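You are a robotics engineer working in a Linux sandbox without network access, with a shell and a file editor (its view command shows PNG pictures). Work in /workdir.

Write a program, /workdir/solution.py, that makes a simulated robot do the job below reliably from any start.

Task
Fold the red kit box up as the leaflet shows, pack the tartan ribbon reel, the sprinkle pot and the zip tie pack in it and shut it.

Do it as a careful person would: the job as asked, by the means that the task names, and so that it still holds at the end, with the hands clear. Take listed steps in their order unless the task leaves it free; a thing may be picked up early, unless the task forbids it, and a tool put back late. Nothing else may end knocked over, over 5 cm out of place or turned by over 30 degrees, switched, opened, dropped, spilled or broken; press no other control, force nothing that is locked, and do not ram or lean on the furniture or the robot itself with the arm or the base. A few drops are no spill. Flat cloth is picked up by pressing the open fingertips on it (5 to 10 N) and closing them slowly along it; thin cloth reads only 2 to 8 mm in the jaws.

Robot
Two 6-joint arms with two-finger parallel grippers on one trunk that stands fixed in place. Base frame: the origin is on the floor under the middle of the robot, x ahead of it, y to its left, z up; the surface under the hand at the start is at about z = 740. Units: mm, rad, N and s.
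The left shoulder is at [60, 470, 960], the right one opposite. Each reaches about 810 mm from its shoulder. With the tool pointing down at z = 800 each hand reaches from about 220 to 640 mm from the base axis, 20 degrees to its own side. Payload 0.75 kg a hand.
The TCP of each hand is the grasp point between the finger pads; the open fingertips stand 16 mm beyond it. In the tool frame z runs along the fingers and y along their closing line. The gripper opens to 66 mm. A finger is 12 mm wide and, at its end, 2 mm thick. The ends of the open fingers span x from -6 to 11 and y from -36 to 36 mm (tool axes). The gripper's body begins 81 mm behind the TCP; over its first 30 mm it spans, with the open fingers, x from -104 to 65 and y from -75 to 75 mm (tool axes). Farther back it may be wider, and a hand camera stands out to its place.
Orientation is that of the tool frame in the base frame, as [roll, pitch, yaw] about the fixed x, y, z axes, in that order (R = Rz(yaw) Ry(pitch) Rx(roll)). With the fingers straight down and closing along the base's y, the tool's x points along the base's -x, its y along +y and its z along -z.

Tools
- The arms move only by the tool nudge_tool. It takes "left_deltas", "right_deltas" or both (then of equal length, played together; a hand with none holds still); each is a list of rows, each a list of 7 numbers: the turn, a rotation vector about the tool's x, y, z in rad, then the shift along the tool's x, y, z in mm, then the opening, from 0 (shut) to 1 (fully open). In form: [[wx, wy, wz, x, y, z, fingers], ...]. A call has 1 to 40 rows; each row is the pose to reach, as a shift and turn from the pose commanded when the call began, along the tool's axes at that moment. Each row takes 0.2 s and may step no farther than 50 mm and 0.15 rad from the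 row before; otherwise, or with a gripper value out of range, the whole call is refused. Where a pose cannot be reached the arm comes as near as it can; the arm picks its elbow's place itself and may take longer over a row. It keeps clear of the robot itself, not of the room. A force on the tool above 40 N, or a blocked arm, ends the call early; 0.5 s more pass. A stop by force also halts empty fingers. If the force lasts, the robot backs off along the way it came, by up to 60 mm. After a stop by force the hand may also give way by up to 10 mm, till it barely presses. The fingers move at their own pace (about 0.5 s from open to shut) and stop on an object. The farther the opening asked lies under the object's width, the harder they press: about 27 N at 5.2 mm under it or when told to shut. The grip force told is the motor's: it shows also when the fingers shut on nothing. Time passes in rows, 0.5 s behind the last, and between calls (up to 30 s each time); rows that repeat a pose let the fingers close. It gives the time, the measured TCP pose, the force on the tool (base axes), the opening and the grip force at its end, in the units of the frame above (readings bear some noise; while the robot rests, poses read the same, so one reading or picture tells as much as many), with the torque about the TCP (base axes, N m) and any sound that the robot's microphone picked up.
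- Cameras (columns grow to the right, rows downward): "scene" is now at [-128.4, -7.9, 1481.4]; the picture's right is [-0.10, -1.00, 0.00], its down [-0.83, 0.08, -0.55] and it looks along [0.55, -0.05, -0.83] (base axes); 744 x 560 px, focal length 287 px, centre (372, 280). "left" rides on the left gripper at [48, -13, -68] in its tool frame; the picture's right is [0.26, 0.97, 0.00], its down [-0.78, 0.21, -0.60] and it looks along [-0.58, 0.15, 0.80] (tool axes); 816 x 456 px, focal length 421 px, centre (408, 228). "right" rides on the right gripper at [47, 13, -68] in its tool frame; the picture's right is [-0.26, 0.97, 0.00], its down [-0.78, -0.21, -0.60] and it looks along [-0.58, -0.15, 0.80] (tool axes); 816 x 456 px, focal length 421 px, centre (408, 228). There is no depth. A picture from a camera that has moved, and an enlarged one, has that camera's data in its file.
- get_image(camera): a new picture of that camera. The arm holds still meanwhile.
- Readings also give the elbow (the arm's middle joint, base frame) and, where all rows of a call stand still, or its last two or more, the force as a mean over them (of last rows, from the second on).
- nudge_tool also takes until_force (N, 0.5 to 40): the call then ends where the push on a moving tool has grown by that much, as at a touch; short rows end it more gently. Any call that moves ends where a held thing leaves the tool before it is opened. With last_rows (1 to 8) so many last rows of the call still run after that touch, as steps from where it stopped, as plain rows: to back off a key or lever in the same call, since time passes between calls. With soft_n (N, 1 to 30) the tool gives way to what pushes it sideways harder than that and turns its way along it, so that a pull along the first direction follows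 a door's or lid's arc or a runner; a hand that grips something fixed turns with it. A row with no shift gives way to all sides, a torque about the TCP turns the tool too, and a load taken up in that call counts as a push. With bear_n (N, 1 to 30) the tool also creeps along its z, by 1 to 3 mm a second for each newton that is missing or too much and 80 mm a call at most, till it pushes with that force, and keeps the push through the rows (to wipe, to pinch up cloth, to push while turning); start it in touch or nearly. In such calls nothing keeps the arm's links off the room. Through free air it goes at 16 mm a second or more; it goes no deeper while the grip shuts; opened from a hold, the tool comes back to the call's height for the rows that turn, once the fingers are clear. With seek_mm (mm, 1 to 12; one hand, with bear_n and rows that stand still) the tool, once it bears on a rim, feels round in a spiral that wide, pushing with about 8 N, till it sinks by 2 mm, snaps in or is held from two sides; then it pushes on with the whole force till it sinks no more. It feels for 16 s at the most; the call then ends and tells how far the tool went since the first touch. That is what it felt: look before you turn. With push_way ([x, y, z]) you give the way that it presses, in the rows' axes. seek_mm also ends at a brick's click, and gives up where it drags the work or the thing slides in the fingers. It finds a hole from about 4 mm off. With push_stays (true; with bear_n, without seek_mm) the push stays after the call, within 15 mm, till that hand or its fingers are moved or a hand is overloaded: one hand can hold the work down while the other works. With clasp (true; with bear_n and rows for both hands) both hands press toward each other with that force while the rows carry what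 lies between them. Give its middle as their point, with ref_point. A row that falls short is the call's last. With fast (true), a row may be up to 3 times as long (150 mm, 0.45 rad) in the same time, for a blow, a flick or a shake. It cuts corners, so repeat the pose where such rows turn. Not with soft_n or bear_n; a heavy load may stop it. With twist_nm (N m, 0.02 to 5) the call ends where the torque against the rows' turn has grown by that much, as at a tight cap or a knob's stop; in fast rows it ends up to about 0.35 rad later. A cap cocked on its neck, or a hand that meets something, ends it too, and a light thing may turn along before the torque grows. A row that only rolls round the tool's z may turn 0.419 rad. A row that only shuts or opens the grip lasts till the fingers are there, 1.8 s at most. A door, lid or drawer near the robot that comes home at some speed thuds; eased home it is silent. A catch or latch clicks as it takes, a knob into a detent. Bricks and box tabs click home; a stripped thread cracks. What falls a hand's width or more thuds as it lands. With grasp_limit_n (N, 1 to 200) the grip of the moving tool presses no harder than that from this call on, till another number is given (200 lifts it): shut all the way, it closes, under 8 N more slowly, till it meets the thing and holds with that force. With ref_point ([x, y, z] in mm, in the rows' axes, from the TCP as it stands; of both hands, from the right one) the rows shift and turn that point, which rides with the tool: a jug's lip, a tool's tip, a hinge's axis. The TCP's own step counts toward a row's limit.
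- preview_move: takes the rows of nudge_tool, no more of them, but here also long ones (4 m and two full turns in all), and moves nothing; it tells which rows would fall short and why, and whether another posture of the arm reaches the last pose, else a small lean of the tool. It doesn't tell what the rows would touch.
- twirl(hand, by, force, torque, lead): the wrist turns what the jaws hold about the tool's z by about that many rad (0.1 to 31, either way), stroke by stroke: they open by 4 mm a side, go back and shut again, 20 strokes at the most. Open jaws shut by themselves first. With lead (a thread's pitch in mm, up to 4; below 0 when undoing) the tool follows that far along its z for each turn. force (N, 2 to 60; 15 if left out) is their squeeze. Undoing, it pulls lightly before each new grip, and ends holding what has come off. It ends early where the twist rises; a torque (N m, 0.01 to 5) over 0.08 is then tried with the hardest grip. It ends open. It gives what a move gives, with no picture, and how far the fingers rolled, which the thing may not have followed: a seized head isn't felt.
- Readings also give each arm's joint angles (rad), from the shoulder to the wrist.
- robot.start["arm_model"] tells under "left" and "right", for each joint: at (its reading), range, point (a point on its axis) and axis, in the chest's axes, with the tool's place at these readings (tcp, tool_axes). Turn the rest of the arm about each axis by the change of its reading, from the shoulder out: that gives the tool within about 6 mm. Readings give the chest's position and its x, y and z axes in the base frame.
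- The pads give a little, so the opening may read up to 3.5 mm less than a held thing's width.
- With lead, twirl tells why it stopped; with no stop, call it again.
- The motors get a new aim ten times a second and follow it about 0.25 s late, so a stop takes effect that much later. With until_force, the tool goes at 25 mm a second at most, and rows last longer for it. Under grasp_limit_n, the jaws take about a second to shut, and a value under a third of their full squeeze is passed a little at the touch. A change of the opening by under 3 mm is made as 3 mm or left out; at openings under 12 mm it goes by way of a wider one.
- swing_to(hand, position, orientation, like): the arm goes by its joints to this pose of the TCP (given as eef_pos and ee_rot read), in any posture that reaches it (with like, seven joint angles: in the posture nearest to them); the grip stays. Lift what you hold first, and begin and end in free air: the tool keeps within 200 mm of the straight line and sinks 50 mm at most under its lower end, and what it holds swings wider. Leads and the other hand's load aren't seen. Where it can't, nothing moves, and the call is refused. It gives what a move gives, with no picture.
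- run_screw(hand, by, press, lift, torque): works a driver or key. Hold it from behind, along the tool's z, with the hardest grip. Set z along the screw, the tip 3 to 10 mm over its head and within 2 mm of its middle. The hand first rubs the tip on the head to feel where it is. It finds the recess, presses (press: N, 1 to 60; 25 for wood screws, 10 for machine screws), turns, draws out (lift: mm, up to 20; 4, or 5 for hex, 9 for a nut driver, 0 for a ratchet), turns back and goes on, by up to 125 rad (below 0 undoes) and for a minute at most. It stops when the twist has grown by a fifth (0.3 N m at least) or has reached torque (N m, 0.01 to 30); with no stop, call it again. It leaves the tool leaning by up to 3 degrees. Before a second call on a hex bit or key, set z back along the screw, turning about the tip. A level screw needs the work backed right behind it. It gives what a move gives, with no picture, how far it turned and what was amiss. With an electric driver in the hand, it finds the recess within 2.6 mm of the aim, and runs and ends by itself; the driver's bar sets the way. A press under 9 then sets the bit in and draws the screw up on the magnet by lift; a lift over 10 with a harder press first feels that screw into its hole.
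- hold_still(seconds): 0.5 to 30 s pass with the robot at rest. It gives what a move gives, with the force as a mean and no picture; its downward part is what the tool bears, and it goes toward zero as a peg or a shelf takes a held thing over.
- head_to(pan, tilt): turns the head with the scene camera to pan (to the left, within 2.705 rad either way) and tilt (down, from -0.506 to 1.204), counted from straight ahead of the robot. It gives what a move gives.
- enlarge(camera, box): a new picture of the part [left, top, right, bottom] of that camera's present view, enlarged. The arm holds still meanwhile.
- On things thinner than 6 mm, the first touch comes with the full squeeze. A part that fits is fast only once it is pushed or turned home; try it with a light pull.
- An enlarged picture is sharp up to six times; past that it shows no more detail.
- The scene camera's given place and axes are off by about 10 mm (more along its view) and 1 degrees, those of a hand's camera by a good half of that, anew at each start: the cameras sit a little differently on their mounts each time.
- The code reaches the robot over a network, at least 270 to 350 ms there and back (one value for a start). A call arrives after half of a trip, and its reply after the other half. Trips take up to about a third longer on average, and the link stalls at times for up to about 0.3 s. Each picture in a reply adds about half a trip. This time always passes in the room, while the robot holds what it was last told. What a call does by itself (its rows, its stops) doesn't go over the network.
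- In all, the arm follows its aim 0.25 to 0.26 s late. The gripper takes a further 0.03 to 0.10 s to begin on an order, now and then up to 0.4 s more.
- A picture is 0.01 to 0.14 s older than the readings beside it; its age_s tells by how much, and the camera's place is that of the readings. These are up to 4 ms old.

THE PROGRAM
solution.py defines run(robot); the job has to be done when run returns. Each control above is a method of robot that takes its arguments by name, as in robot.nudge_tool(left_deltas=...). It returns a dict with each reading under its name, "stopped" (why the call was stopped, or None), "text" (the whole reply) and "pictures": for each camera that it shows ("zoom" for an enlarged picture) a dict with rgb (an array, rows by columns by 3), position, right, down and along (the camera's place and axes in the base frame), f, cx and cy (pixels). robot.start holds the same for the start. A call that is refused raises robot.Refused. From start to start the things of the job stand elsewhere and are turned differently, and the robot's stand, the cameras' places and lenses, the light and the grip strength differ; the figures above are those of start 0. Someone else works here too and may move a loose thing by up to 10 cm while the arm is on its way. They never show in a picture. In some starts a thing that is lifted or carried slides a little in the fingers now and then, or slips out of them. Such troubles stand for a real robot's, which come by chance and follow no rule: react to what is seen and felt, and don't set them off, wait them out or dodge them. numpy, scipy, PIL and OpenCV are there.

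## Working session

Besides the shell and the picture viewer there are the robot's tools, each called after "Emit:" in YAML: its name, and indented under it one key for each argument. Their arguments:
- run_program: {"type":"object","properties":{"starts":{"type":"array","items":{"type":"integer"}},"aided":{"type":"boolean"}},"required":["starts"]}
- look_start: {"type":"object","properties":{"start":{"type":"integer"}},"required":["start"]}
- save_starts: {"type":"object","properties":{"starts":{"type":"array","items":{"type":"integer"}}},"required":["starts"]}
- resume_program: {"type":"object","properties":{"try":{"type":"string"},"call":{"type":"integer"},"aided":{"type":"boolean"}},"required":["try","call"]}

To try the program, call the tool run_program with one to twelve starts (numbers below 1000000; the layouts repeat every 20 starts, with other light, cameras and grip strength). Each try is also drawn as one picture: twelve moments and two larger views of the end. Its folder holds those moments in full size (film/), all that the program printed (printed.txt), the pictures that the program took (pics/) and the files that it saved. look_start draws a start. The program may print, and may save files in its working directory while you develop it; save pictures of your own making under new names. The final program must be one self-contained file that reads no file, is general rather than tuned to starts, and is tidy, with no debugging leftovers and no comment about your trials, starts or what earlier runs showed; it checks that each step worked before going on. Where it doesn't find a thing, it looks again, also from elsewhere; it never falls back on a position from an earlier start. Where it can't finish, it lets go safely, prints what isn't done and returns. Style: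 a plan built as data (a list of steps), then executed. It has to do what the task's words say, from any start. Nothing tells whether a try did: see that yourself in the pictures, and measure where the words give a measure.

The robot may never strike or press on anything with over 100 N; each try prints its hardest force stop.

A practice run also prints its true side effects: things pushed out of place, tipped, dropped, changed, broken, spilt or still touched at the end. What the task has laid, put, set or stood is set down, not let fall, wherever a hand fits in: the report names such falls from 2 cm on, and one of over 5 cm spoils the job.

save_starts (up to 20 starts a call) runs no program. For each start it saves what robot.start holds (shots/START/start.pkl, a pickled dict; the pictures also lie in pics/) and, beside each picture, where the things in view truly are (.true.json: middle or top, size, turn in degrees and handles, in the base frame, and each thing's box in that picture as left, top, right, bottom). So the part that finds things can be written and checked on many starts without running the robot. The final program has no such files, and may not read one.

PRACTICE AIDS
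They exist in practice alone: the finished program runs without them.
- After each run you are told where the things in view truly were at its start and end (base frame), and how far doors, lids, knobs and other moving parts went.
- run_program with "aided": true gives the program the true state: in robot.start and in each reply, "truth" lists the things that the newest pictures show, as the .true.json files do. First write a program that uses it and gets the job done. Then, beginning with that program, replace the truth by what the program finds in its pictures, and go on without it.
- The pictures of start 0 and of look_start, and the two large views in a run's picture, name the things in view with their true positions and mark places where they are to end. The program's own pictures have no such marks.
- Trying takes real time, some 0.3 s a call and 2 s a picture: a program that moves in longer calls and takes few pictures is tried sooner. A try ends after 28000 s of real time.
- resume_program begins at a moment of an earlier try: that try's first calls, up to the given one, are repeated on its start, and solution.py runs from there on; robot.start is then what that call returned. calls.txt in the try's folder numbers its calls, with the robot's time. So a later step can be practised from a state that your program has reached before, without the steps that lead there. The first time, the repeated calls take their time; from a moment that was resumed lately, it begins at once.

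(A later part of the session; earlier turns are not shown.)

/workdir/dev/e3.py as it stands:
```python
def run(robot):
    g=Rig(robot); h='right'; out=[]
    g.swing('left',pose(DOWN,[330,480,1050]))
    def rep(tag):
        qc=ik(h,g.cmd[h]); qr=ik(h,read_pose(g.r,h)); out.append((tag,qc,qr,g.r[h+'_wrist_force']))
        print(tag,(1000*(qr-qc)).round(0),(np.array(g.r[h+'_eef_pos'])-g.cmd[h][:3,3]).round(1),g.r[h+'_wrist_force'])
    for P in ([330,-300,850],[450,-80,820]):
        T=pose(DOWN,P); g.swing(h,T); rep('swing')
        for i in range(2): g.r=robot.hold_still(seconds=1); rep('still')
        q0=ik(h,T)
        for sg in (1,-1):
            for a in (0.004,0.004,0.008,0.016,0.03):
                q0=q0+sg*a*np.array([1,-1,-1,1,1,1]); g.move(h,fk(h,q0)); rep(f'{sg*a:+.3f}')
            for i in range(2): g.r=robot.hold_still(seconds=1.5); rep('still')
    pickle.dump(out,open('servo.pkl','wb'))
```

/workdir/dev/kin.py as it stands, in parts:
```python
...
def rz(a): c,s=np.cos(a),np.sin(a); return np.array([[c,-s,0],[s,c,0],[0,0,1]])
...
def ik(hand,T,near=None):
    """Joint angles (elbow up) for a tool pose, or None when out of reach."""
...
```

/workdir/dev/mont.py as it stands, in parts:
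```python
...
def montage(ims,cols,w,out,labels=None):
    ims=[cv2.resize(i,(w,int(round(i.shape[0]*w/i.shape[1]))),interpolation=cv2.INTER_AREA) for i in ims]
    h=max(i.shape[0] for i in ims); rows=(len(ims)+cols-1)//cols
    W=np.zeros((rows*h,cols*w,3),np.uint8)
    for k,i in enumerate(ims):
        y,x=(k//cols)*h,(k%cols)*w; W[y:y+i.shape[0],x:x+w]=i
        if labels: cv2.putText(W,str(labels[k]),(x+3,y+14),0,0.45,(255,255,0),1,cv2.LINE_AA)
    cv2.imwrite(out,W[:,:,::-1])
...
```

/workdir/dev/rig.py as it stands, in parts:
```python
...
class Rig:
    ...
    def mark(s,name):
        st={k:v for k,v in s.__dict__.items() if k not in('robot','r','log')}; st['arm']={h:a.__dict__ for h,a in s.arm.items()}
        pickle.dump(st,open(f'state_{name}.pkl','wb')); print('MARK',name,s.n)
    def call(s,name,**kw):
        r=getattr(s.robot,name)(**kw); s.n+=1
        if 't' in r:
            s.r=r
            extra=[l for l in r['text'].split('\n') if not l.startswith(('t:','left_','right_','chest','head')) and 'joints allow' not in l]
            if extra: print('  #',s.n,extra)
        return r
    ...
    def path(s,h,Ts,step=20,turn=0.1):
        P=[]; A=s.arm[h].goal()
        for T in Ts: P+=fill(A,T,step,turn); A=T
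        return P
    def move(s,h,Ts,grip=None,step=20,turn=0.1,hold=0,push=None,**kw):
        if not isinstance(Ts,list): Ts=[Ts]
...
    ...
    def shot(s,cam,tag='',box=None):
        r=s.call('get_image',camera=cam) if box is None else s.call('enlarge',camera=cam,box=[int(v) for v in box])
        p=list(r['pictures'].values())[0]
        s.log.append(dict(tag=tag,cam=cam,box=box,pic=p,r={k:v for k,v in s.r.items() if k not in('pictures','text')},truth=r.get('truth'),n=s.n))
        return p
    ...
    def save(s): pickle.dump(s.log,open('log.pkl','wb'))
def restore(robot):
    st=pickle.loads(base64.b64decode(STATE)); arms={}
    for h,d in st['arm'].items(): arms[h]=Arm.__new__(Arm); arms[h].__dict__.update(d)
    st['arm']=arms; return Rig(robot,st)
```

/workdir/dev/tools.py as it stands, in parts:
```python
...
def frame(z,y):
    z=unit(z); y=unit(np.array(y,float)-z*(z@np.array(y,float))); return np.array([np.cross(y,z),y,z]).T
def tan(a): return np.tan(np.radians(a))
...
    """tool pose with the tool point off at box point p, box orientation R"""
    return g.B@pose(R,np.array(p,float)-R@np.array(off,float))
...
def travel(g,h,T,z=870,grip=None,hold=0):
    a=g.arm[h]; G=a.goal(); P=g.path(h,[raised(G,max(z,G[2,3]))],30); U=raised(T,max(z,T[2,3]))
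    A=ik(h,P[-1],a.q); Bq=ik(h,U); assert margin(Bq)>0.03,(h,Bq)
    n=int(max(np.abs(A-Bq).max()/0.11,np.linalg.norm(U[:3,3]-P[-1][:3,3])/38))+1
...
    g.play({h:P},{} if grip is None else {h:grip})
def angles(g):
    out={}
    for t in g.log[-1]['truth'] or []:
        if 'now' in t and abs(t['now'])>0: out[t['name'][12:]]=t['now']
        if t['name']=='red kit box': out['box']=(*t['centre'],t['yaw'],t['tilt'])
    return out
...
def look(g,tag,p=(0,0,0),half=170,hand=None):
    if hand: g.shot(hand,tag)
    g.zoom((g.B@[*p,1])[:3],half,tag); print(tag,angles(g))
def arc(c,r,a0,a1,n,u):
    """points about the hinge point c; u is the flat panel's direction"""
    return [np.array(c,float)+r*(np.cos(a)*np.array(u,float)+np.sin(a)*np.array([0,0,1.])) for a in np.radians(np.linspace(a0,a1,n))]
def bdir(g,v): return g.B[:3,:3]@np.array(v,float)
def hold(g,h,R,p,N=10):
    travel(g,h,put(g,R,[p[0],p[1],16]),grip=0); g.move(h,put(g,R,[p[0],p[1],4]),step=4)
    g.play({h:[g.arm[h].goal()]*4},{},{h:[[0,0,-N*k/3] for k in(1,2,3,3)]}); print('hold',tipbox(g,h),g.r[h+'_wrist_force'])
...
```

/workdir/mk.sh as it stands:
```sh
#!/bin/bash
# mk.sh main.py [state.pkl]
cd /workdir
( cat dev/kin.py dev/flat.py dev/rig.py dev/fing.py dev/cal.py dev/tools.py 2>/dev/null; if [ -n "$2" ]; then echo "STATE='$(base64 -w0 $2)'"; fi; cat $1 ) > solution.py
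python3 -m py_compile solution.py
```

```bash
cd /workdir && cat dev/kin.py dev/flat.py dev/rig.py
```

```text
import numpy as np
from scipy.spatial.transform import Rotation as Rot
SIGN={'left':-1.0,'right':1.0}
LO=np.array([-3.054,-1.815,0.035,-3.054,-1.832,-3.054]); HI=np.array([3.054,1.221,3.106,3.054,2.199,3.054])
TOOL=np.array([[0,0,1.],[0,1,0],[-1,0,0]])
def rx(a): c,s=np.cos(a),np.sin(a); return np.array([[1,0,0],[0,c,-s],[0,s,c]])
def ry(a): c,s=np.cos(a),np.sin(a); return np.array([[c,0,s],[0,1,0],[-s,0,c]])
def rz(a): c,s=np.cos(a),np.sin(a); return np.array([[c,-s,0],[s,c,0],[0,0,1]])
def pose(R,p):
    T=np.eye(4); T[:3,:3]=R; T[:3,3]=p; return T
def fk(hand,q,full=False):
    s=SIGN[hand]; o=np.array([60,-470*s,960.])
    R0=rz(s*q[0]); R1=R0@ry(q[1]); e=o+R1@[60,0,300.]
    R2=R1@ry(q[2]-np.pi/2); w=e+R2@[300,0,0.]
    R3=R2@rx(s*q[3]); R4=R3@ry(q[4]); R5=R4@rx(s*q[5])
    T=pose(R5@TOOL,w+R5@[200.,0,0])
    if full:
        return T,np.array([o,o,e,w,w,w]),np.array([[0,0,s],R0[:,1],R0[:,1],s*R2[:,0],R3[:,1],s*R4[:,0]])
    return T
def q6(r,hand): return np.array(r[hand+'_joint angles'])[[0,1,3,4,5,6]]
def read_pose(r,hand): return pose(Rot.from_euler('xyz',r[hand+'_ee_rot']).as_matrix(),r[hand+'_eef_pos'])
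UPPER=np.hypot(60,300); BEND=np.arctan2(60,300)
def ik(hand,T,near=None):
    """Joint angles (elbow up) for a tool pose, or None when out of reach."""
    s=SIGN[hand]; d=T[:3,3]-200*T[:3,2]-[60,-470*s,960.]
    r=np.hypot(d[0],d[1]); D=np.linalg.norm(d)
    if D>UPPER+299: return None
    t=np.pi/2-np.arctan2(d[2],r)-np.arccos(np.clip((UPPER**2+D*D-300**2)/(2*UPPER*D),-1,1))
    f=np.arctan2(UPPER*np.cos(t)-d[2],r-UPPER*np.sin(t))
    head=np.arctan2(d[1],d[0])
    M=(rz(head)@ry(f)).T@T[:3,:3]@TOOL.T
    b=np.arccos(np.clip(M[0,0],-1,1)); a=np.arctan2(M[1,0],-M[2,0]); c=np.arctan2(M[0,1],M[0,2])
    wrap=lambda v:(v+np.pi)%(2*np.pi)-np.pi
    qs=[np.array([s*head,t-BEND,f-t+BEND+np.pi/2,s*wrap(a+k*np.pi),b*(1-2*k),s*wrap(c+k*np.pi)]) for k in (0,1)]
    return qs[0] if near is None else min(qs,key=lambda q:np.abs(q-near).sum())
def margin(q): return -1 if q is None else min((q-LO).min(),(HI-q).min())
def jac(hand,q,off=(0,0,0)):
    T,o,a=fk(hand,q,True); p=(T@[*off,1])[:3]
    return np.r_[np.cross(a,p-o).T/1000,a.T]
import cv2
from scipy.optimize import least_squares
HALF=[(0,-207.5),(35,-207.5),(37,-210.5),(69,-210.5),(71,-207.5),(90.3,-207.5),(93,-159.5),(93,-152.6),(97.5,-152.6),None,
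 (99.5,-152.6),(99.5,-157.3),(134.5,-157.3),(144.3,-138),(144.3,-98.3),(146.6,-98.3),(146.6,98.3),(144.6,98.3),(144.6,137),(135,156.3),(99.3,156.3),None,
 (92,158.5),(100,160),(109,166),(117.5,176),(126,189.5),(134.5,206),(134.5,322.5),(92,338.5),(92,346),(86.5,346),(75.5,389),(0,389),None,
 (34.5,-97),(34.5,-92.5),(71,-92.5),(71,-97),(34.5,-97)]
def flat_samples(gap=4.0):
    P=[];N=[]
    for a,b in zip(HALF[:-1],HALF[1:]):
        if a is None or b is None: continue
        a=np.array(a,float);b=np.array(b,float);l=np.linalg.norm(b-a)
        if l<4: continue
        n=max(1,int(l/gap)); t=(np.arange(n)+.5)/n; d=(b-a)/l
        for s in(1,-1):
            P.append((a+t[:,None]*(b-a))*[s,1]); N.append(np.tile([d[1]*s,-d[0]],(n,1)))
    P=np.concatenate(P);N=np.concatenate(N)
    return np.c_[P,np.full(len(P),3.0)],np.c_[N,np.zeros(len(N))]
def cam_pose(p): return pose(np.array([p['right'],p['down'],p['along']]).T,p['position'])
def proj(p,C,X):
    d=(X-C[:3,3])@C[:3,:3]; z=np.maximum(d[...,2],1)
    return np.stack([p['cx']+p['f']*d[...,0]/z,p['cy']+p['f']*d[...,1]/z],-1)
def twist(x): return pose(Rot.from_rotvec(x[:3]).as_matrix(),x[3:6])
def samp(im,uv):
    uv=(uv-0.5).astype(np.float32); return cv2.remap(im,uv[...,0],uv[...,1],cv2.INTER_LINEAR,borderMode=cv2.BORDER_REPLICATE)
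def prep(p):
    im=cv2.GaussianBlur(p['rgb'].astype(np.float32),(0,0),0.8)
    red=im[...,0]-im[...,1]; tot=im.sum(2)
    card=((red>0.18*tot+6)&(im[...,0]>70)).astype(np.uint8)
    dark=cv2.morphologyEx((im.max(2)<62).astype(np.uint8),cv2.MORPH_OPEN,np.ones((9,9),np.uint8))
    dark=cv2.dilate(dark,np.ones((9,9),np.uint8))
    return dict(red=red,card=card,dark=dark)
def match(p,F,C,P,N,reach):
    uv=proj(p,C,P); t=proj(p,C,P+np.cross(N,[0,0,1.])*.5)-uv; n=np.c_[t[:,1],-t[:,0]]; n/=np.linalg.norm(n,axis=1)[:,None]+1e-9
    n*=np.sign(((proj(p,C,P+N*.5)-uv)*n).sum(1))[:,None]
    h,w=F['red'].shape; ok=(uv[:,0]>3)&(uv[:,0]<w-3)&(uv[:,1]>3)&(uv[:,1]<h-3)&((P-C[:3,3])@C[:3,2]>30)
    i=np.nonzero(ok)[0]
    if len(i)==0: return i,uv[i],n[i]
    s=np.arange(-reach-3,reach+3.1,1.0); pts=uv[i,None]+s[None,:,None]*n[i,None]
    v=samp(F['red'],pts); card=samp(F['card'].astype(np.float32),pts); dark=samp(F['dark'].astype(np.float32),pts)
    g=v[:,2:-4]-v[:,4:-2]
    good=(card[:,:-6]>.9)&(card[:,6:]<.1)&(dark[:,3:-3]<.1)&(g>12)&(v[:,6:]<0.45*v[:,:-6])
    good&=(pts[:,3:-3,0]>3)&(pts[:,3:-3,0]<w-3)&(pts[:,3:-3,1]>3)&(pts[:,3:-3,1]<h-3)
    sc=np.where(good,g/(1+(s[3:-3]/reach)**2),0); k=sc.argmax(1); r=np.arange(len(i)); keep=(sc[r,k]>0)&(k>0)&(k<sc.shape[1]-1)
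    k=np.clip(k,1,sc.shape[1]-2); a,b,c=g[r,k-1],g[r,k],g[r,k+1]
    off=s[3:-3][k]+np.clip(0.5*(a-c)/np.minimum(a-2*b+c,-1e-3),-1,1)
    return i[keep],(uv[i]+off[:,None]*n[i])[keep],n[i][keep]
def fit_cam(p,C,reaches=(60,40,25,12,6,4),prior=(0.1,20)):
    F=prep(p); P,N=flat_samples(2.0); x=np.zeros(6); sg=np.array([prior[0]]*3+[prior[1]]*3)
    for reach in reaches:
        i,m,n=match(p,F,C@twist(x),P,N,reach)
        if len(i)<10: return None
        f=lambda x:np.r_[((proj(p,C@twist(x),P[i])-m)*n).sum(1),x/sg*min(reach/4,6)]
        o=least_squares(f,x,loss='cauchy',f_scale=reach/6,x_scale=sg); x=o.x
    cov=np.linalg.inv(o.jac.T@o.jac)
    return C@twist(x),(i,m,n),np.sqrt(np.mean(np.minimum(o.fun[:-6]**2,4))),np.sqrt(np.diag(cov))
def overlay(p,C,M=None):
    im=p['rgb'].copy(); P,N=flat_samples(2.0)
    for u in proj(p,C,P[(P-C[:3,3])@C[:3,2]>30]): cv2.circle(im,(int(u[0]),int(u[1])),1,(0,255,255),-1)
    if M is not None:
        for u in M[1]: cv2.circle(im,(int(u[0]),int(u[1])),1,(0,0,255),-1)
    return im
import pickle,base64
np.set_printoptions(suppress=True,linewidth=200)
def inv(T):
    o=np.eye(4); o[:3,:3]=T[:3,:3].T; o[:3,3]=-T[:3,:3].T@T[:3,3]; return o
DOWN=np.diag([-1.,1,-1])
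def rotvec(R): return Rot.from_matrix(R).as_rotvec()
def orient(yaw=0,lean=0,toward=0):
    t=np.radians(toward)
    return Rot.from_rotvec(np.radians(lean)*np.array([np.sin(t),-np.cos(t),0])).as_matrix()@rz(np.radians(yaw))@DOWN
def between(A,B,t): return pose(A[:3,:3]@Rot.from_rotvec(rotvec(A[:3,:3].T@B[:3,:3])*t).as_matrix(),A[:3,3]+(B[:3,3]-A[:3,3])*t)
def steps(A,B,step,turn): return int(max(1,np.ceil(np.linalg.norm(B[:3,3]-A[:3,3])/step-1e-6),np.ceil(np.linalg.norm(rotvec(A[:3,:3].T@B[:3,:3]))/turn)))
def fill(A,B,step,turn):
    n=steps(A,B,step,turn); return [between(A,B,k/n) for k in range(1,n+1)]
def project(p,X):
    d=np.asarray(X)-p['position']; z=d@p['along']
    return np.stack([p['cx']+p['f']*(d@p['right'])/z,p['cy']+p['f']*(d@p['down'])/z],-1)
def weight(h,q):
    T,o,a=fk(h,q,True); lev=lambda c,j:(a[j,1]*(c[0]-o[j,0])-a[j,0]*(c[1]-o[j,1]))*9.81e-3
    C=[(0.9,o[2],2),(0.55,o[3],4),(0.9,T[:3,3]-110*T[:3,2]-8*T[:3,0],6)]
    return np.array([sum(m*lev(c,j) for m,c,n in C if j<n) for j in range(6)])
SAG=np.array([0,2.85,1.5,9,5,0])*1e-3; BAND=np.array([3,12.5,8,3,5,3.3])*1e-3; BANDL=np.array([0,1.,0,0,0,0])*1e-3
STIFF=np.array([150,265,227,100,150,30.])
class Arm:
    def __init__(s,h,r):
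        s.h=h; s.cmd=read_pose(r,h); s.q=ik(h,s.cmd); s.way=np.zeros(6); s.grip=1.0; s.push=np.zeros(3)
        s.offs=np.zeros(6); s.tool=np.eye(4); s.mount0=inv(s.cmd)@cam_pose(r['pictures'][h]); s.mount=s.mount0.copy()
    def goal(s): return fk(s.h,s.q+s.offs)@s.tool
    def solve(s,T,near=None): return ik(s.h,T@inv(s.tool),near)
    def command(s,q,push=None):
        s.way=np.clip(s.way+(q-s.q)/0.0015,-1,1); s.q=q; t=weight(s.h,q)
        if push is not None: s.push=np.array(push,float)
        return fk(s.h,q-SAG*t+s.way*(BAND+BANDL*np.abs(t))+jac(s.h,q,(2,0,15))[:3].T@s.push/STIFF)
class Rig:
    def __init__(s,robot,state=None):
        s.robot=robot; s.r=robot.start; s.log=[]; s.n=0
        if state: s.__dict__.update(state); return
        s.arm={h:Arm(h,s.r) for h in SIGN}; s.scene0={k:v for k,v in s.r['pictures']['scene'].items() if k!='rgb'}
    def mark(s,name):
        st={k:v for k,v in s.__dict__.items() if k not in('robot','r','log')}; st['arm']={h:a.__dict__ for h,a in s.arm.items()}
        pickle.dump(st,open(f'state_{name}.pkl','wb')); print('MARK',name,s.n)
    def call(s,name,**kw):
        r=getattr(s.robot,name)(**kw); s.n+=1
        if 't' in r:
            s.r=r
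            extra=[l for l in r['text'].split('\n') if not l.startswith(('t:','left_','right_','chest','head')) and 'joints allow' not in l]
            if extra: print('  #',s.n,extra)
        return r
    def where(s,h):
        a=s.arm[h]; q=ik(h,read_pose(s.r,h),q6(s.r,h)); q=q6(s.r,h) if q is None else q
        return fk(h,q+a.offs)@a.tool
    def swing(s,h,T):
        a=s.arm[h]; q=a.solve(T)-a.offs; C=a.command(q)
        s.call('swing_to',hand=h,position=[float(v) for v in C[:3,3]],orientation=[float(v) for v in Rot.from_matrix(C[:3,:3]).as_euler('xyz')],like=[float(v) for v in np.insert(q,2,0)]); a.cmd=C
    def play(s,paths,grips={},pushes={},**kw):
        n=max(len(P) for P in paths.values()); C={}; G={}
        for h,P in paths.items():
            a=s.arm[h]; qs=[]; q=a.q+a.offs
            for T in P:
                q=a.solve(T,q)
                if margin(q)<0.03: raise ValueError(f'no way {h} {T[:3,3]} {q}')
                qs.append(q-a.offs)
            F=np.array(pushes.get(h,a.push),float); F=F if F.ndim>1 else np.tile(F,(len(qs),1))
            C[h]=[a.command(q,f) for q,f in zip(qs,F)]; C[h]+=[C[h][-1]]*(n-len(P))
            g=grips.get(h,a.grip); G[h]=list(g)+[g[-1]]*(n-len(g)) if np.ndim(g) else [g]*n; a.grip=G[h][-1]
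        rows=[]; last={h:s.arm[h].cmd for h in C}
        for k in range(n):
            m=max(steps(last[h],C[h][k],48,0.145) for h in C)
            for j in range(1,m+1): rows.append({h:(between(last[h],C[h][k],j/m),G[h][k]) for h in C})
            last={h:C[h][k] for h in C}
        for k in range(0,len(rows),40):
            args={}
            for h in C:
                I=inv(s.arm[h].cmd); R=[]
                for row in rows[k:k+40]:
                    D=I@row[h][0]; R.append([*map(float,rotvec(D[:3,:3])),*map(float,D[:3,3]),float(row[h][1])])
                args[h+'_deltas']=R; s.arm[h].cmd=row[h][0]
            s.call('nudge_tool',**args,**kw)
            if s.r['stopped']: print('stopped',s.r['stopped']); return
    def path(s,h,Ts,step=20,turn=0.1):
        P=[]; A=s.arm[h].goal()
        for T in Ts: P+=fill(A,T,step,turn); A=T
        return P
    def move(s,h,Ts,grip=None,step=20,turn=0.1,hold=0,push=None,**kw):
        if not isinstance(Ts,list): Ts=[Ts]
        s.play({h:s.path(h,Ts,step,turn)+[Ts[-1]]*hold},{} if grip is None else {h:grip},{} if push is None else {h:push},**kw)
    def jpath(s,h,T):
        a=s.arm[h].q+s.arm[h].offs; b=ik(h,T); assert margin(b)>0.03,b
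        n=int(np.ceil(max(np.abs(b-a).max()/0.11,np.linalg.norm(T[:3,3]-fk(h,a)[:3,3])/38,steps(fk(h,a),T,38,0.125))))
        return [fk(h,a+(b-a)*k/n) for k in range(1,n+1)]
    def jmove(s,h,T,grip=None,hold=0): s.play({h:s.jpath(h,T)+[T]*hold},{} if grip is None else {h:grip})
    def shot(s,cam,tag='',box=None):
        r=s.call('get_image',camera=cam) if box is None else s.call('enlarge',camera=cam,box=[int(v) for v in box])
        p=list(r['pictures'].values())[0]
        s.log.append(dict(tag=tag,cam=cam,box=box,pic=p,r={k:v for k,v in s.r.items() if k not in('pictures','text')},truth=r.get('truth'),n=s.n))
        return p
    def zoom(s,X,half,tag=''):
        c=project(s.scene0,X); half=half*s.scene0['f']/np.linalg.norm(X-s.scene0['position'])
        c=np.clip(c,[half,half*.75],[744-half,560-half*.75])
        return s.shot('scene',tag,[c[0]-half,c[1]-half*.75,c[0]+half,c[1]+half*.75])
    def save(s): pickle.dump(s.log,open('log.pkl','wb'))
def restore(robot):
    st=pickle.loads(base64.b64decode(STATE)); arms={}
    for h,d in st['arm'].items(): arms[h]=Arm.__new__(Arm); arms[h].__dict__.update(d)
    st['arm']=arms; return Rig(robot,st)
```

```bash
cd /workdir && cat dev/fing.py dev/cal.py dev/tools.py dev/e7.py dev/e5.py dev/mont.py
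```

```text
FINGER=np.array([-2.84,7.06,-0.19,1.56,0.365,0.194,0.459,0.103,15.62])
def finger_pts(F,side,gap,back=38):
    x0,x1,y0,y1,sx0,sx1,sy1,sy0,z=F
    return np.array([[x,side*(gap/2+y),z-d] for d in(0,back) for x in(x0-sx0*d,x1+sx1*d) for y in(y0+sy0*d,y1+sy1*d)])
def finger_edges(p,M,F,gap):
    out=[]
    for side in(1,-1):
        uv=proj(p,M,finger_pts(F,side,gap)); H=cv2.convexHull(uv.astype(np.float32),returnPoints=False)[:,0]
        out+=[(side,a,b) for a,b in zip(H,np.roll(H,-1)) if min(a,b)<4]
    return out
def finger_match(p,M,F,gap,reach):
    im=cv2.GaussianBlur(p['rgb'].max(2).astype(np.float32),(0,0),.8); h,w=im.shape; out=[]; s=np.arange(-reach-3,reach+3.1)
    for side,a,b in finger_edges(p,M,F,gap):
        uv=proj(p,M,finger_pts(F,side,gap)); d=uv[b]-uv[a]; l=np.linalg.norm(d); n=np.array([d[1],-d[0]])/l
        if n@(uv[a]-uv.mean(0))<0: n=-n
        k=int(min(l/3,25))
        if k<1: continue
        c=uv[a]+((np.arange(k)+.5)/k)[:,None]*d; c=c[(c[:,0]>reach)&(c[:,0]<w-reach)&(c[:,1]>reach)&(c[:,1]<h-reach)]
        if not len(c): continue
        v=samp(im,c[:,None]+s[None,:,None]*n); g=v[:,2:-4]*-1+v[:,4:-2]
        sc=np.where((v[:,:-6]<70)&(v[:,6:]>v[:,:-6]+45),g,0); j=sc.argmax(1); r=np.arange(len(c)); ok=(sc[r,j]>0)&(j>0)&(j<sc.shape[1]-1); j=np.clip(j,1,sc.shape[1]-2)
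        off=s[3:-3][j]+np.clip(.5*(g[r,j-1]-g[r,j+1])/np.minimum(g[r,j-1]-2*g[r,j]+g[r,j+1],-1e-3),-1,1)
        if ok.any(): out.append((side,a,b,(c+off[:,None]*n)[ok]))
    return out
def finger_res(p,M,F,gap,matches):
    U={s:proj(p,M,finger_pts(F,s,gap)) for s in(1,-1)}; out=[np.zeros(0)]
    for side,a,b,m in matches:
        d=U[side][b]-U[side][a]; out.append((m-U[side][a])@np.array([d[1],-d[0]])/np.linalg.norm(d))
    return np.concatenate(out)
PARK={'left':pose(DOWN,[330,480,1000]),'right':pose(DOWN,[330,-560,1000])}
def boxpose(x): return pose(rz(x[2]),[x[0],x[1],740])
def solve_mount(a,pics):
    x=np.zeros(6); sg=np.r_[[.012]*3,[4]*3]
    for reach in(30,14,6,3):
        FM=[finger_match(p,a.mount0@twist(x),FINGER,gap,reach) for p,gap in pics]
        o=least_squares(lambda x:np.concatenate([finger_res(p,a.mount0@twist(x),FINGER,gap,m) for (p,gap),m in zip(pics,FM)]+[x/sg]),x,x_scale=sg,loss='cauchy',f_scale=reach/4); x=o.x
    a.mount=a.mount0@twist(x); print(a.h,'mount',np.degrees(x[:3]).round(2),x[3:].round(1),len(o.fun),o.fun.std().round(2))
def solve_cal(g,views,x0):
    P,N=flat_samples(2.0); sg=np.r_[15,15,.03,np.tile(np.r_[[.02]*6,.005,.005,.001,2,2,1],2)]
    def f(x):
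        I=inv(boxpose(x)); Y={'left':x[3:15],'right':x[15:]}
        return np.concatenate([((proj(p,I@fk(h,q+Y[h][:6])@twist(Y[h][6:])@g.arm[h].mount,P[i])-m)*n).sum(1)*np.sqrt(12/len(i)) for h,p,q,(i,m,n) in views]+[(x-x0)/sg*0.7])
    o=least_squares(f,x0,x_scale=sg); x=o.x; g.B=boxpose(x)
    for h,y in(('left',x[3:15]),('right',x[15:])): g.arm[h].offs=y[:6]; g.arm[h].tool=twist(y[6:])
    return x,np.sqrt(np.mean(o.fun**2)*len(o.fun)/12/len(views))
def pick_views(g,h,count):
    rng=np.random.default_rng(0); a=g.arm[h]; P,N=flat_samples(8.0); P=P@g.B[:3,:3].T+g.B[:3,3]; C=[]; K=dict(f=421,cx=408,cy=228)
    while len(C)<60:
        R=orient(rng.uniform(-150,150),rng.uniform(0,35),rng.uniform(0,360)); p=(g.B@[rng.uniform(-130,130),rng.uniform(-200,200),rng.uniform(70,170),1])[:3]; T=pose(R,p); q=ik(h,T)
        if margin(q)<0.3 or q[2]<0.6 or q[4]<0.5 or p[0]<270 or (T@[0,0,-200,1])[0]<230 or margin(ik(h,raised(T,max(880,p[2]))))<0.2: continue
        uv=proj(K,T@a.mount,P); vis=(uv[:,0]>0)&(uv[:,0]<816)&(uv[:,1]>0)&(uv[:,1]<np.where(np.abs(uv[:,0]-408)<130,456,110))&((P-(T@a.mount)[:3,3])@(T@a.mount)[:3,2]>50)
        if vis.sum()>55: C.append((T,q))
    info=np.eye(6)*1e-3; out=[]
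    for k in range(count):
        Js=[jac(h,q)*np.array([1,1,1,.1,.1,.1])[:,None] for T,q in C]
        i=int(np.argmax([np.linalg.slogdet(info+J.T@J)[1] for J in Js])); info+=Js[i].T@Js[i]; out.append(C.pop(i))
    return [T for T,q in sorted(out,key=lambda c:c[1][5])]
def calibrate(g,b0):
    x0=np.r_[b0,np.zeros(24)]; g.B=boxpose(x0); views=[]
    for h in SIGN: g.swing(h,PARK[h])
    flat=g.zoom((g.B@[0,90,0,1])[:3],360,'flat')
    for h in('right','left'):
        a=g.arm[h]; pics=[]
        for k,T in enumerate(pick_views(g,h,8)):
            travel(g,h,T,880,grip=[1,.6][k%2],hold=3); p=g.shot(h,'cal'); pics.append((p,g.r[h+'_opening']))
            if k in(1,7): solve_mount(a,pics)
            q=ik(h,cam_pose(p)@inv(a.mount0),q6(g.r,h)); o=fit_cam(p,inv(g.B)@fk(h,q+a.offs)@a.tool@a.mount)
            if o is None or o[2]>0.6: print('bad view'); continue
            views.append((h,p,q,o[1])); x,rms=solve_cal(g,views,x0)
        print(h,len(views),round(rms,2))
        travel(g,h,PARK[h],900)
    print('box',x[:2].round(1),np.degrees(x[2]).round(2),[(np.degrees(y[:9]).round(2),y[9:].round(1)) for y in(x[3:15],x[15:])])
    o=fit_cam(flat,inv(g.B)@cam_pose(flat),prior=(0.02,10)); g.scene=g.B@o[0]
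def unit(v): v=np.array(v,float); return v/np.linalg.norm(v)
def frame(z,y):
    z=unit(z); y=unit(np.array(y,float)-z*(z@np.array(y,float))); return np.array([np.cross(y,z),y,z]).T
def tan(a): return np.tan(np.radians(a))
def put(g,R,p,off=(2.1,0,15.6)):
    """tool pose with the tool point off at box point p, box orientation R"""
    return g.B@pose(R,np.array(p,float)-R@np.array(off,float))
def raised(T,z): return pose(T[:3,:3],[T[0,3],T[1,3],z])
def travel(g,h,T,z=870,grip=None,hold=0):
    a=g.arm[h]; G=a.goal(); P=g.path(h,[raised(G,max(z,G[2,3]))],30); U=raised(T,max(z,T[2,3]))
    A=ik(h,P[-1],a.q); Bq=ik(h,U); assert margin(Bq)>0.03,(h,Bq)
    n=int(max(np.abs(A-Bq).max()/0.11,np.linalg.norm(U[:3,3]-P[-1][:3,3])/38))+1
    P+=[fk(h,A+(Bq-A)*k/n) for k in range(1,n+1)]+fill(U,T,22,.1)+[T]*hold
    g.play({h:P},{} if grip is None else {h:grip})
def angles(g):
    out={}
    for t in g.log[-1]['truth'] or []:
        if 'now' in t and abs(t['now'])>0: out[t['name'][12:]]=t['now']
        if t['name']=='red kit box': out['box']=(*t['centre'],t['yaw'],t['tilt'])
    return out
def tipbox(g,h,off=(2.1,0,15.6)): return (inv(g.B)@g.where(h)@[*off,1])[:3].round(1)
def look(g,tag,p=(0,0,0),half=170,hand=None):
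    if hand: g.shot(hand,tag)
    g.zoom((g.B@[*p,1])[:3],half,tag); print(tag,angles(g))
def arc(c,r,a0,a1,n,u):
    """points about the hinge point c; u is the flat panel's direction"""
    return [np.array(c,float)+r*(np.cos(a)*np.array(u,float)+np.sin(a)*np.array([0,0,1.])) for a in np.radians(np.linspace(a0,a1,n))]
def bdir(g,v): return g.B[:3,:3]@np.array(v,float)
def hold(g,h,R,p,N=10):
    travel(g,h,put(g,R,[p[0],p[1],16]),grip=0); g.move(h,put(g,R,[p[0],p[1],4]),step=4)
    g.play({h:[g.arm[h].goal()]*4},{},{h:[[0,0,-N*k/3] for k in(1,2,3,3)]}); print('hold',tipbox(g,h),g.r[h+'_wrist_force'])
def rebox(g):
    t=[t for t in g.log[-1]['truth'] if t['name']=='red kit box']
    if t: g.B=boxpose([t[0]['centre'][0],t[0]['centre'][1],np.radians(t[0]['yaw'])])
def run(robot):
    g=restore(robot)
    try:
        RL=frame([-tan(8),tan(18),-1],[0.5,1,0])
        if ik('left',put(g,RL,[20,-70,0]))[5]**2>2.5: RL=RL@rz(np.pi)
        print(ik('left',put(g,RL,[0,-70,0])))
        hold(g,'left',RL,[0,-70],12); look(g,'held',[0,0,0]); g.mark('held')
        h='right'
        for th in (12,25,40):
            R=frame([0,-tan(th),-1],[0,-1,0]); off=(2.1,-34.5,15.6)
            print(th,ik(h,put(g,R,[0,397,0],off)))
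            travel(g,h,put(g,R,[0,398,12],off),grip=1)
            for p,F in (([0,398,0],[0,0,-2]),([0,390,0],[0,-1,-1]),([0,389,0],[0,-5,0]),([0,389,3],[0,-5,0]),([0,388,7],[0,-4,0]),([0,385,14],[0,-3,0])):
                g.move(h,put(g,R,p,off),step=2,hold=1,push=bdir(g,F)); print(p,tipbox(g,h,off),g.r[h+'_wrist_force'],end=' '); g.shot(h,str(p)); print(angles(g))
            g.move(h,put(g,R,[0,402,14],off),step=5,push=[0,0,0]); g.shot(h,'off'); print(angles(g))
    finally: g.save()
def run(robot):
    g=Rig(robot); b=[t for t in robot.start['truth'] if t['name']=='red kit box'][0]
    try: calibrate(g,[b['centre'][0],b['centre'][1],np.radians(b['yaw'])]); g.mark('cal')
    finally: g.save()
import sys,pickle,numpy as np,cv2
def montage(ims,cols,w,out,labels=None):
    ims=[cv2.resize(i,(w,int(round(i.shape[0]*w/i.shape[1]))),interpolation=cv2.INTER_AREA) for i in ims]
    h=max(i.shape[0] for i in ims); rows=(len(ims)+cols-1)//cols
    W=np.zeros((rows*h,cols*w,3),np.uint8)
    for k,i in enumerate(ims):
        y,x=(k//cols)*h,(k%cols)*w; W[y:y+i.shape[0],x:x+w]=i
        if labels: cv2.putText(W,str(labels[k]),(x+3,y+14),0,0.45,(255,255,0),1,cv2.LINE_AA)
    cv2.imwrite(out,W[:,:,::-1])
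if __name__=='__main__':
    L=pickle.load(open(sys.argv[1]+'/log.pkl','rb')); idx=eval(sys.argv[2]) if sys.argv[2]!='all' else range(len(L))
    montage([L[i]['pic']['rgb'] for i in idx],int(sys.argv[3]),int(sys.argv[4]),'pics/m.png',[f"{i} {L[i]['tag']}" for i in idx])
```

View /workdir/start0/pics/000_scene.png

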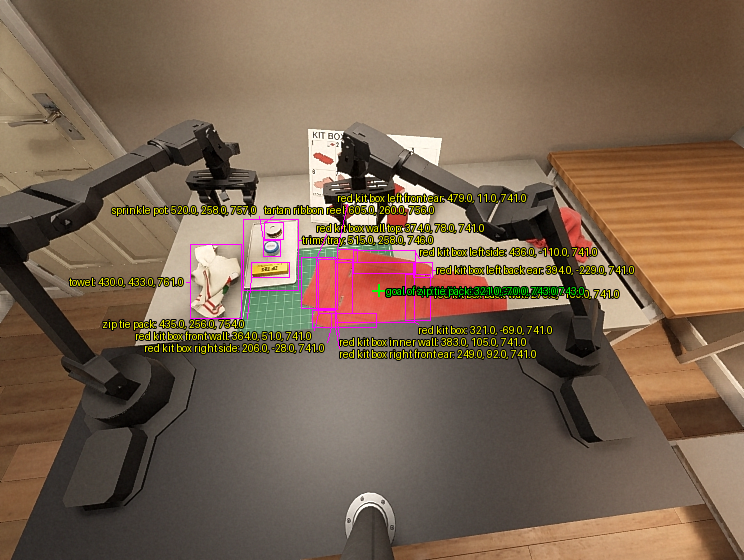

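```bash
cd /workdir && ls pics shots/14 shots/14/pics runs/012_start14 && cat runs/012_start14/calls.txt | cut -c1-150 | sed -n '30,50p' && cat shots/14/pics/000_scene.true.json | head -c 5000
```

```text
pics:
all0.png
all1.png
m.png

runs/012_start14:
calls.txt
film
film.png
log.pkl
pics
printed.txt
solution.py
state_held.pkl

shots/14:
pics
start.pkl

shots/14/pics:
000_left.json
000_left.png
000_left.true.json
000_right.json
000_right.png
000_right.true.json
000_scene.json
000_scene.png
000_scene.true.json
30 77.2 s get_image
31 81.2 s nudge_tool
32 81.5 s get_image
33 86.9 s nudge_tool
34 87.3 s get_image
35 91.5 s nudge_tool
36 91.8 s get_image
37 97.1 s nudge_tool
38 102.2 s nudge_tool
39 103.6 s nudge_tool
40 105.2 s nudge_tool
41 105.5 s enlarge
42 109.0 s nudge_tool
43 111.2 s nudge_tool
44 111.5 s get_image
45 113.5 s nudge_tool
46 113.8 s get_image
47 115.3 s nudge_tool
48 115.6 s get_image
49 117.2 s nudge_tool
50 117.5 s get_image
{"time_s": 0.0, "things": [{"name": "red kit box", "centre": [374.0, -83.0, 741.0], "size": [193.0, 203.0, 3.0], "yaw": -180.0, "tilt": 0, "foot_top_z": [740.0, 743.0], "box": [412, 215, 489, 284]}, {"name": "tartan ribbon reel", "centre": [309.0, 228.0, 756.0], "size": [56.0, 56.0, 25.0], "yaw": -92.0, "tilt": 0, "foot_top_z": [744.0, 769.0], "box": [338, 227, 357, 247]}, {"name": "red kit box inside", "top": [374.0, -85.0, 743.0], "size": [166.0, 166.0], "yaw": -180.0}, {"name": "sprinkle pot", "centre": [394.0, 225.0, 757.0], "size": [50.0, 50.0, 26.0], "yaw": -92.0, "tilt": 0, "foot_top_z": [744.0, 770.0], "box": [349, 207, 365, 224]}, {"name": "zip tie pack", "centre": [479.0, 222.0, 754.0], "size": [110.0, 36.0, 20.0], "yaw": -92.0, "tilt": 0, "foot_top_z": [744.0, 764.0], "box": [348, 186, 384, 206]}, {"name": "towel", "centre":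 [480.0, 433.0, 761.0], "corners": [[381.0, 486.0, 741.0], [345.0, 369.0, 763.0], [614.0, 447.0, 742.0], [602.0, 500.0, 743.0]], "top_z": 815.0, "own_corners": [[614.0, 447.0, 742.0], [541.0, 495.0, 741.0], [345.0, 369.0, 763.0], [471.0, 448.0, 783.0]], "lies_open": 0.21, "box": [281, 152, 331, 219]}, {"name": "trims tray", "centre": [399.0, 225.0, 746.0], "size": [160.0, 280.0, 12.0], "yaw": -92.0, "tilt": 0, "foot_top_z": [740.0, 752.0], "box": [318, 179, 394, 259]}, {"name": "red kit box front wall", "centre": [373.0, 44.0, 741.0], "moves": "turns", "axis": [1.0, 0.01, 0.0], "pivot": [373.0, 18.0, 741.0], "now": -0.0, "shut_open": [90.0, 0.0], "box": [394, 211, 425, 266]}, {"name": "red kit box right side", "centre": [252.0, -84.0, 741.0], "moves": "turns", "axis": [-0.01, 1.0, 0.0], "pivot": [277.0, -84.0, 741.0], "now": 0.0, "shut_open": [90.0, 0.0], "box": [408, 266, 480, 299]}, {"name": "red kit box wall top", "centre": [373.0, 73.0, 741.0], "moves": "turns", "axis": [1.0, 0.01, 0.0], "pivot": [373.0, 69.0, 741.0], "now": -0.0, "shut_open": [90.0, 0.0], "box": [393, 212, 410, 261]}, {"name": "red kit box right front ear", "centre": [251.0, 44.0, 741.0], "handles": [[255.0, 66.0, 741.0]], "moves": "turns", "axis": [1.0, 0.01, 0.0], "pivot": [251.0, 14.0, 741.0], "now": -0.0, "shut_open": [90.0, 0.0], "box": [390, 262, 412, 280]}, {"name": "red kit box left side", "centre": [496.0, -83.0, 741.0], "moves": "turns", "axis": [0.01, -1.0, 0.0], "pivot": [470.0, -83.0, 741.0], "now": 0.0, "shut_open": [90.0, 0.0], "box": [426, 204, 490, 230]}, {"name": "red kit box inner wall", "centre": [373.0, 101.0, 741.0], "handles": [[373.0, 118.0, 741.0]], "moves": "turns", "axis": [1.0, 0.01, 0.0], "pivot": [373.0, 76.0, 741.0], "now": 0.0, "shut_open": [90.0, 0.0], "box": [377, 209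, 408, 260]}, {"name": "red kit box back wall", "centre": [375.0, -211.0, 741.0], "moves": "turns", "axis": [-1.0, -0.01, 0.0], "pivot": [375.0, -185.0, 741.0], "now": -0.0, "shut_open": [90.0, 0.0], "box": [481, 230, 506, 289]}, {"name": "red kit box left front ear", "centre": [495.0, 45.0, 741.0], "handles": [[485.0, 68.0, 741.0]], "moves": "turns", "axis": [1.0, 0.01, 0.0], "pivot": [496.0, 16.0, 741.0], "now": -0.0, "shut_open": [90.0, 0.0], "box": [408, 201, 429, 215]}, {"name": "red kit box right back ear", "centre": [253.0, -211.0, 741.0], "handles": [[257.0, -233.0, 741.0]], "moves": "turns", "axis": [-1.0, -0.01, 0.0], "pivot": [252.0, -182.0, 741.0], "now": 0.0, "shut_open": [90.0, 0.0], "box": [478, 284, 500, 303]}]}
```

```bash
cd /workdir && python3 - <<'E'
import pickle
for r in ['011_start14','012_start14','002_start9','003_start14']:
    try:
        L=pickle.load(open(f'runs/{r}/log.pkl','rb'))
        print(r,[(i,l['tag'],l['cam']) for i,l in enumerate(L)][:30])
    except Exception as e: print(r,e)
E
ls runs/002_start9/pics | head -30
```

```text
011_start14 [(0, 'flat', 'scene'), (1, 'cal', 'right'), (2, 'cal', 'right'), (3, 'cal', 'right'), (4, 'cal', 'right'), (5, 'cal', 'right'), (6, 'cal', 'right'), (7, 'cal', 'right'), (8, 'cal', 'right'), (9, 'cal', 'left'), (10, 'cal', 'left'), (11, 'cal', 'left'), (12, 'cal', 'left'), (13, 'cal', 'left'), (14, 'cal', 'left'), (15, 'cal', 'left'), (16, 'cal', 'left')]
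012_start14 [(0, 'held', 'scene'), (1, '[0, 398, 0]', 'right'), (2, '[0, 390, 0]', 'right'), (3, '[0, 389, 0]', 'right'), (4, '[0, 389, 3]', 'right'), (5, '[0, 388, 7]', 'right'), (6, '[0, 385, 14]', 'right'), (7, 'off', 'right'), (8, '[0, 398, 0]', 'right'), (9, '[0, 390, 0]', 'right'), (10, '[0, 389, 0]', 'right'), (11, '[0, 389, 3]', 'right'), (12, '[0, 388, 7]', 'right'), (13, '[0, 385, 14]', 'right'), (14, 'off', 'right'), (15, '[0, 398, 0]', 'right'), (16, '[0, 390, 0]', 'right'), (17, '[0, 389, 0]', 'right'), (18, '[0, 389, 3]', 'right'), (19, '[0, 388, 7]', 'right'), (20, '[0, 385, 14]', 'right'), (21, 'off', 'right')]
002_start9 [Errno 2] No such file or directory: 'runs/002_start9/log.pkl'
003_start14 [Errno 2] No such file or directory: 'runs/003_start14/log.pkl'
000_left.json
000_left.png
000_right.json
000_right.png
000_scene.json
000_scene.png
003_scene.json
003_scene.png
004_zoom.json
004_zoom.png
005_zoom.json
005_zoom.png
006_zoom.json
006_zoom.png
007_zoom.json
007_zoom.png
008_zoom.json
008_zoom.png
```

```bash
cd /workdir && python3 - <<'E'
import cv2,sys
sys.path.insert(0,'dev')
from mont import montage
ims=[cv2.imread(f'runs/002_start9/pics/00{k}_zoom.png')[:,:,::-1] for k in range(4,9)]
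print([i.shape for i in ims])
montage(ims,3,600,'pics/m.png',list(range(4,9)))
E
```

```text
[(560, 744, 3), (560, 744, 3), (560, 744, 3), (560, 744, 3), (560, 744, 3)]
```

View /workdir/pics/m.png

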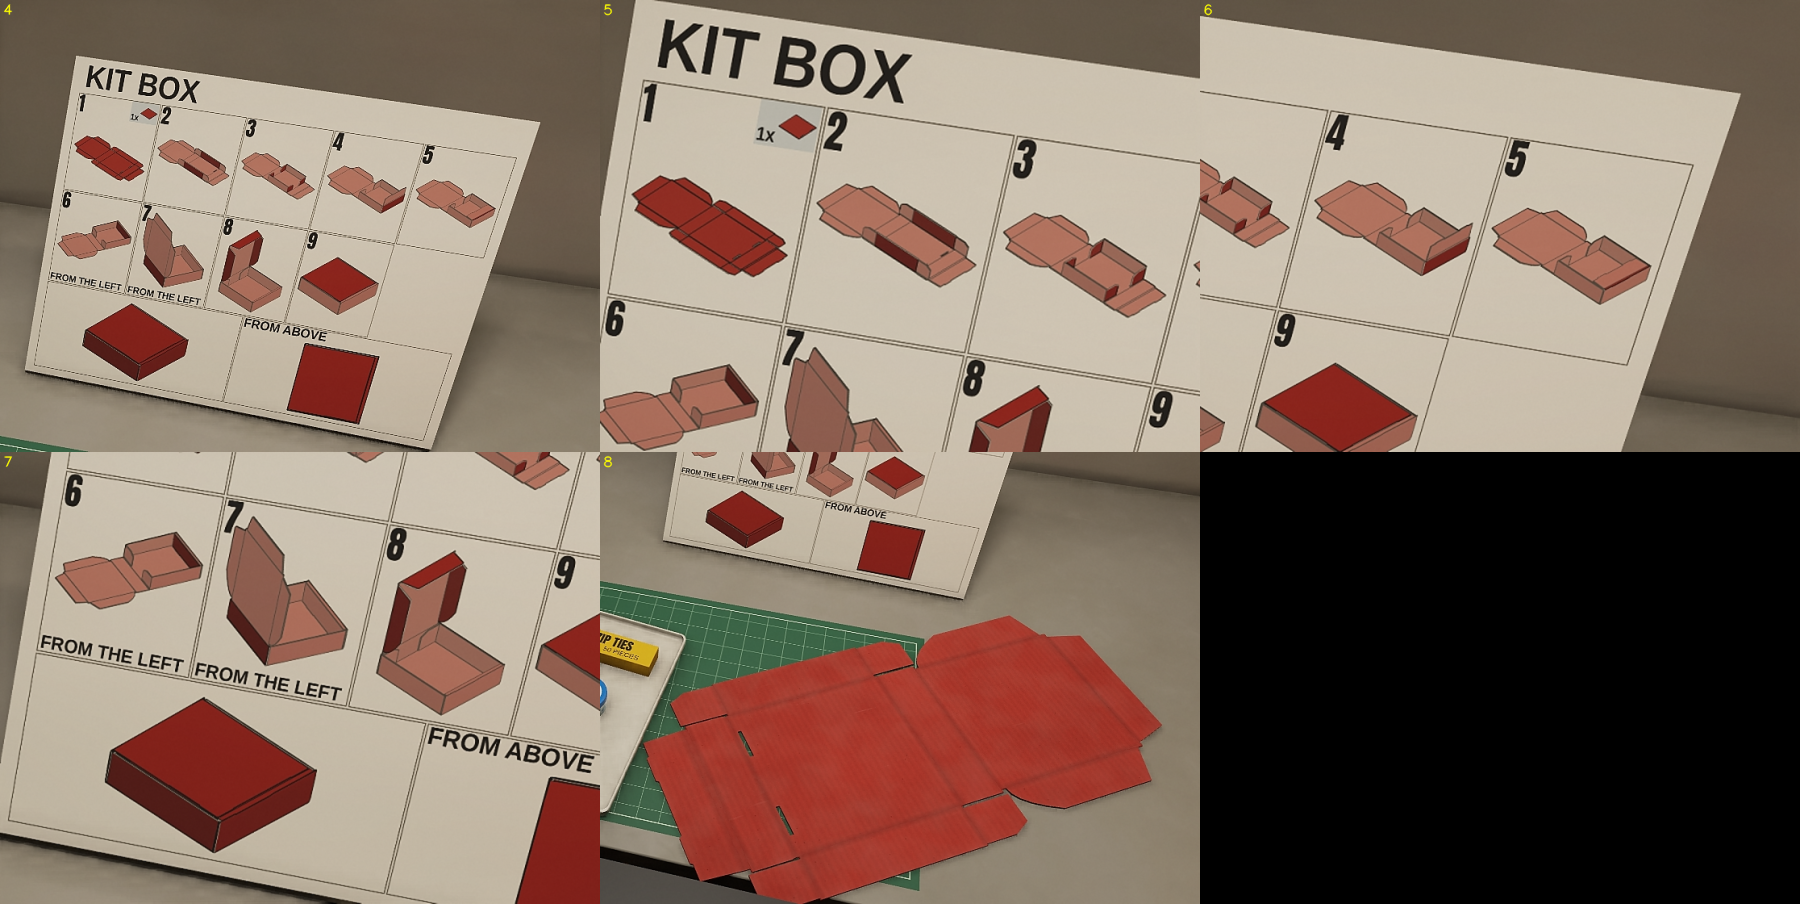

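```bash
cd /workdir && cat > dev/e8.py <<'E'
def pick(g,h,R,p,off):
    best=None
    for s in(1,-1):
        Rr=R@np.diag([s,s,1.]); o=(off[0],off[1]*s,off[2]); q=ik(h,put(g,Rr,p,o))
        if q is not None and (best is None or abs(q[5])<best[0]): best=(abs(q[5]),Rr,o)
    return best[1:]
def run(robot):
    g=restore(robot)
    try:
        RL=frame([-tan(8),tan(22),-1],[0.5,1,0])
        if ik('left',put(g,RL,[20,-70,0]))[5]**2>2.5: RL=RL@rz(np.pi)
        hold(g,'left',RL,[20,-40],12)
        h='right'; y=40
        R,off=pick(g,h,frame([tan(15),-tan(12),-1],[1,0,0]),[-150,y,0],(2.1,-33,15.6)); print(R,off,ik(h,put(g,R,[-150,y,0],off)))
        travel(g,h,put(g,R,[-155,y,12],off),grip=1)
        for p,F in (([-155,y,0],[0,0,-2]),([-147,y,0],[1,0,-1]),([-146,y,0],[4,0,0]),([-146,y,4],[4,0,0]),([-145,y,10],[3,0,0])):
            g.move(h,put(g,R,p,off),step=2,hold=1,push=bdir(g,F)); print(p,tipbox(g,h,off),g.r[h+'_wrist_force'],end=' '); g.shot(h,str(p)); print(angles(g))
        c=[-96.4,y,1.5]; u=[-1,0,0]
        g.move(h,[put(g,R,p,off) for p in arc(c,49,15,35,5,u)],step=5,push=bdir(g,[1,0,0])); look(g,'35',hand=h)
        a0=35
        for a in (60,90,110,130,150):
            g.move(h,[put(g,R,p,off) for p in arc(c,42,a0,a,8,u)],step=5,hold=2,push=[0,0,0]); print(tipbox(g,h,off),g.r[h+'_wrist_force']); look(g,f'{a}')
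            a0=max(10,a-60)
            g.move(h,[put(g,R,p,off) for p in arc(c,42,a,a0,8,u)],step=8,hold=2); look(g,f'{a} off')
        g.call('hold_still',seconds=20); look(g,'later')
        g.mark('side')
    finally: g.save()
E
./mk.sh dev/e8.py runs/011_start14/state_cal.pkl
```

```text
(no output)
```

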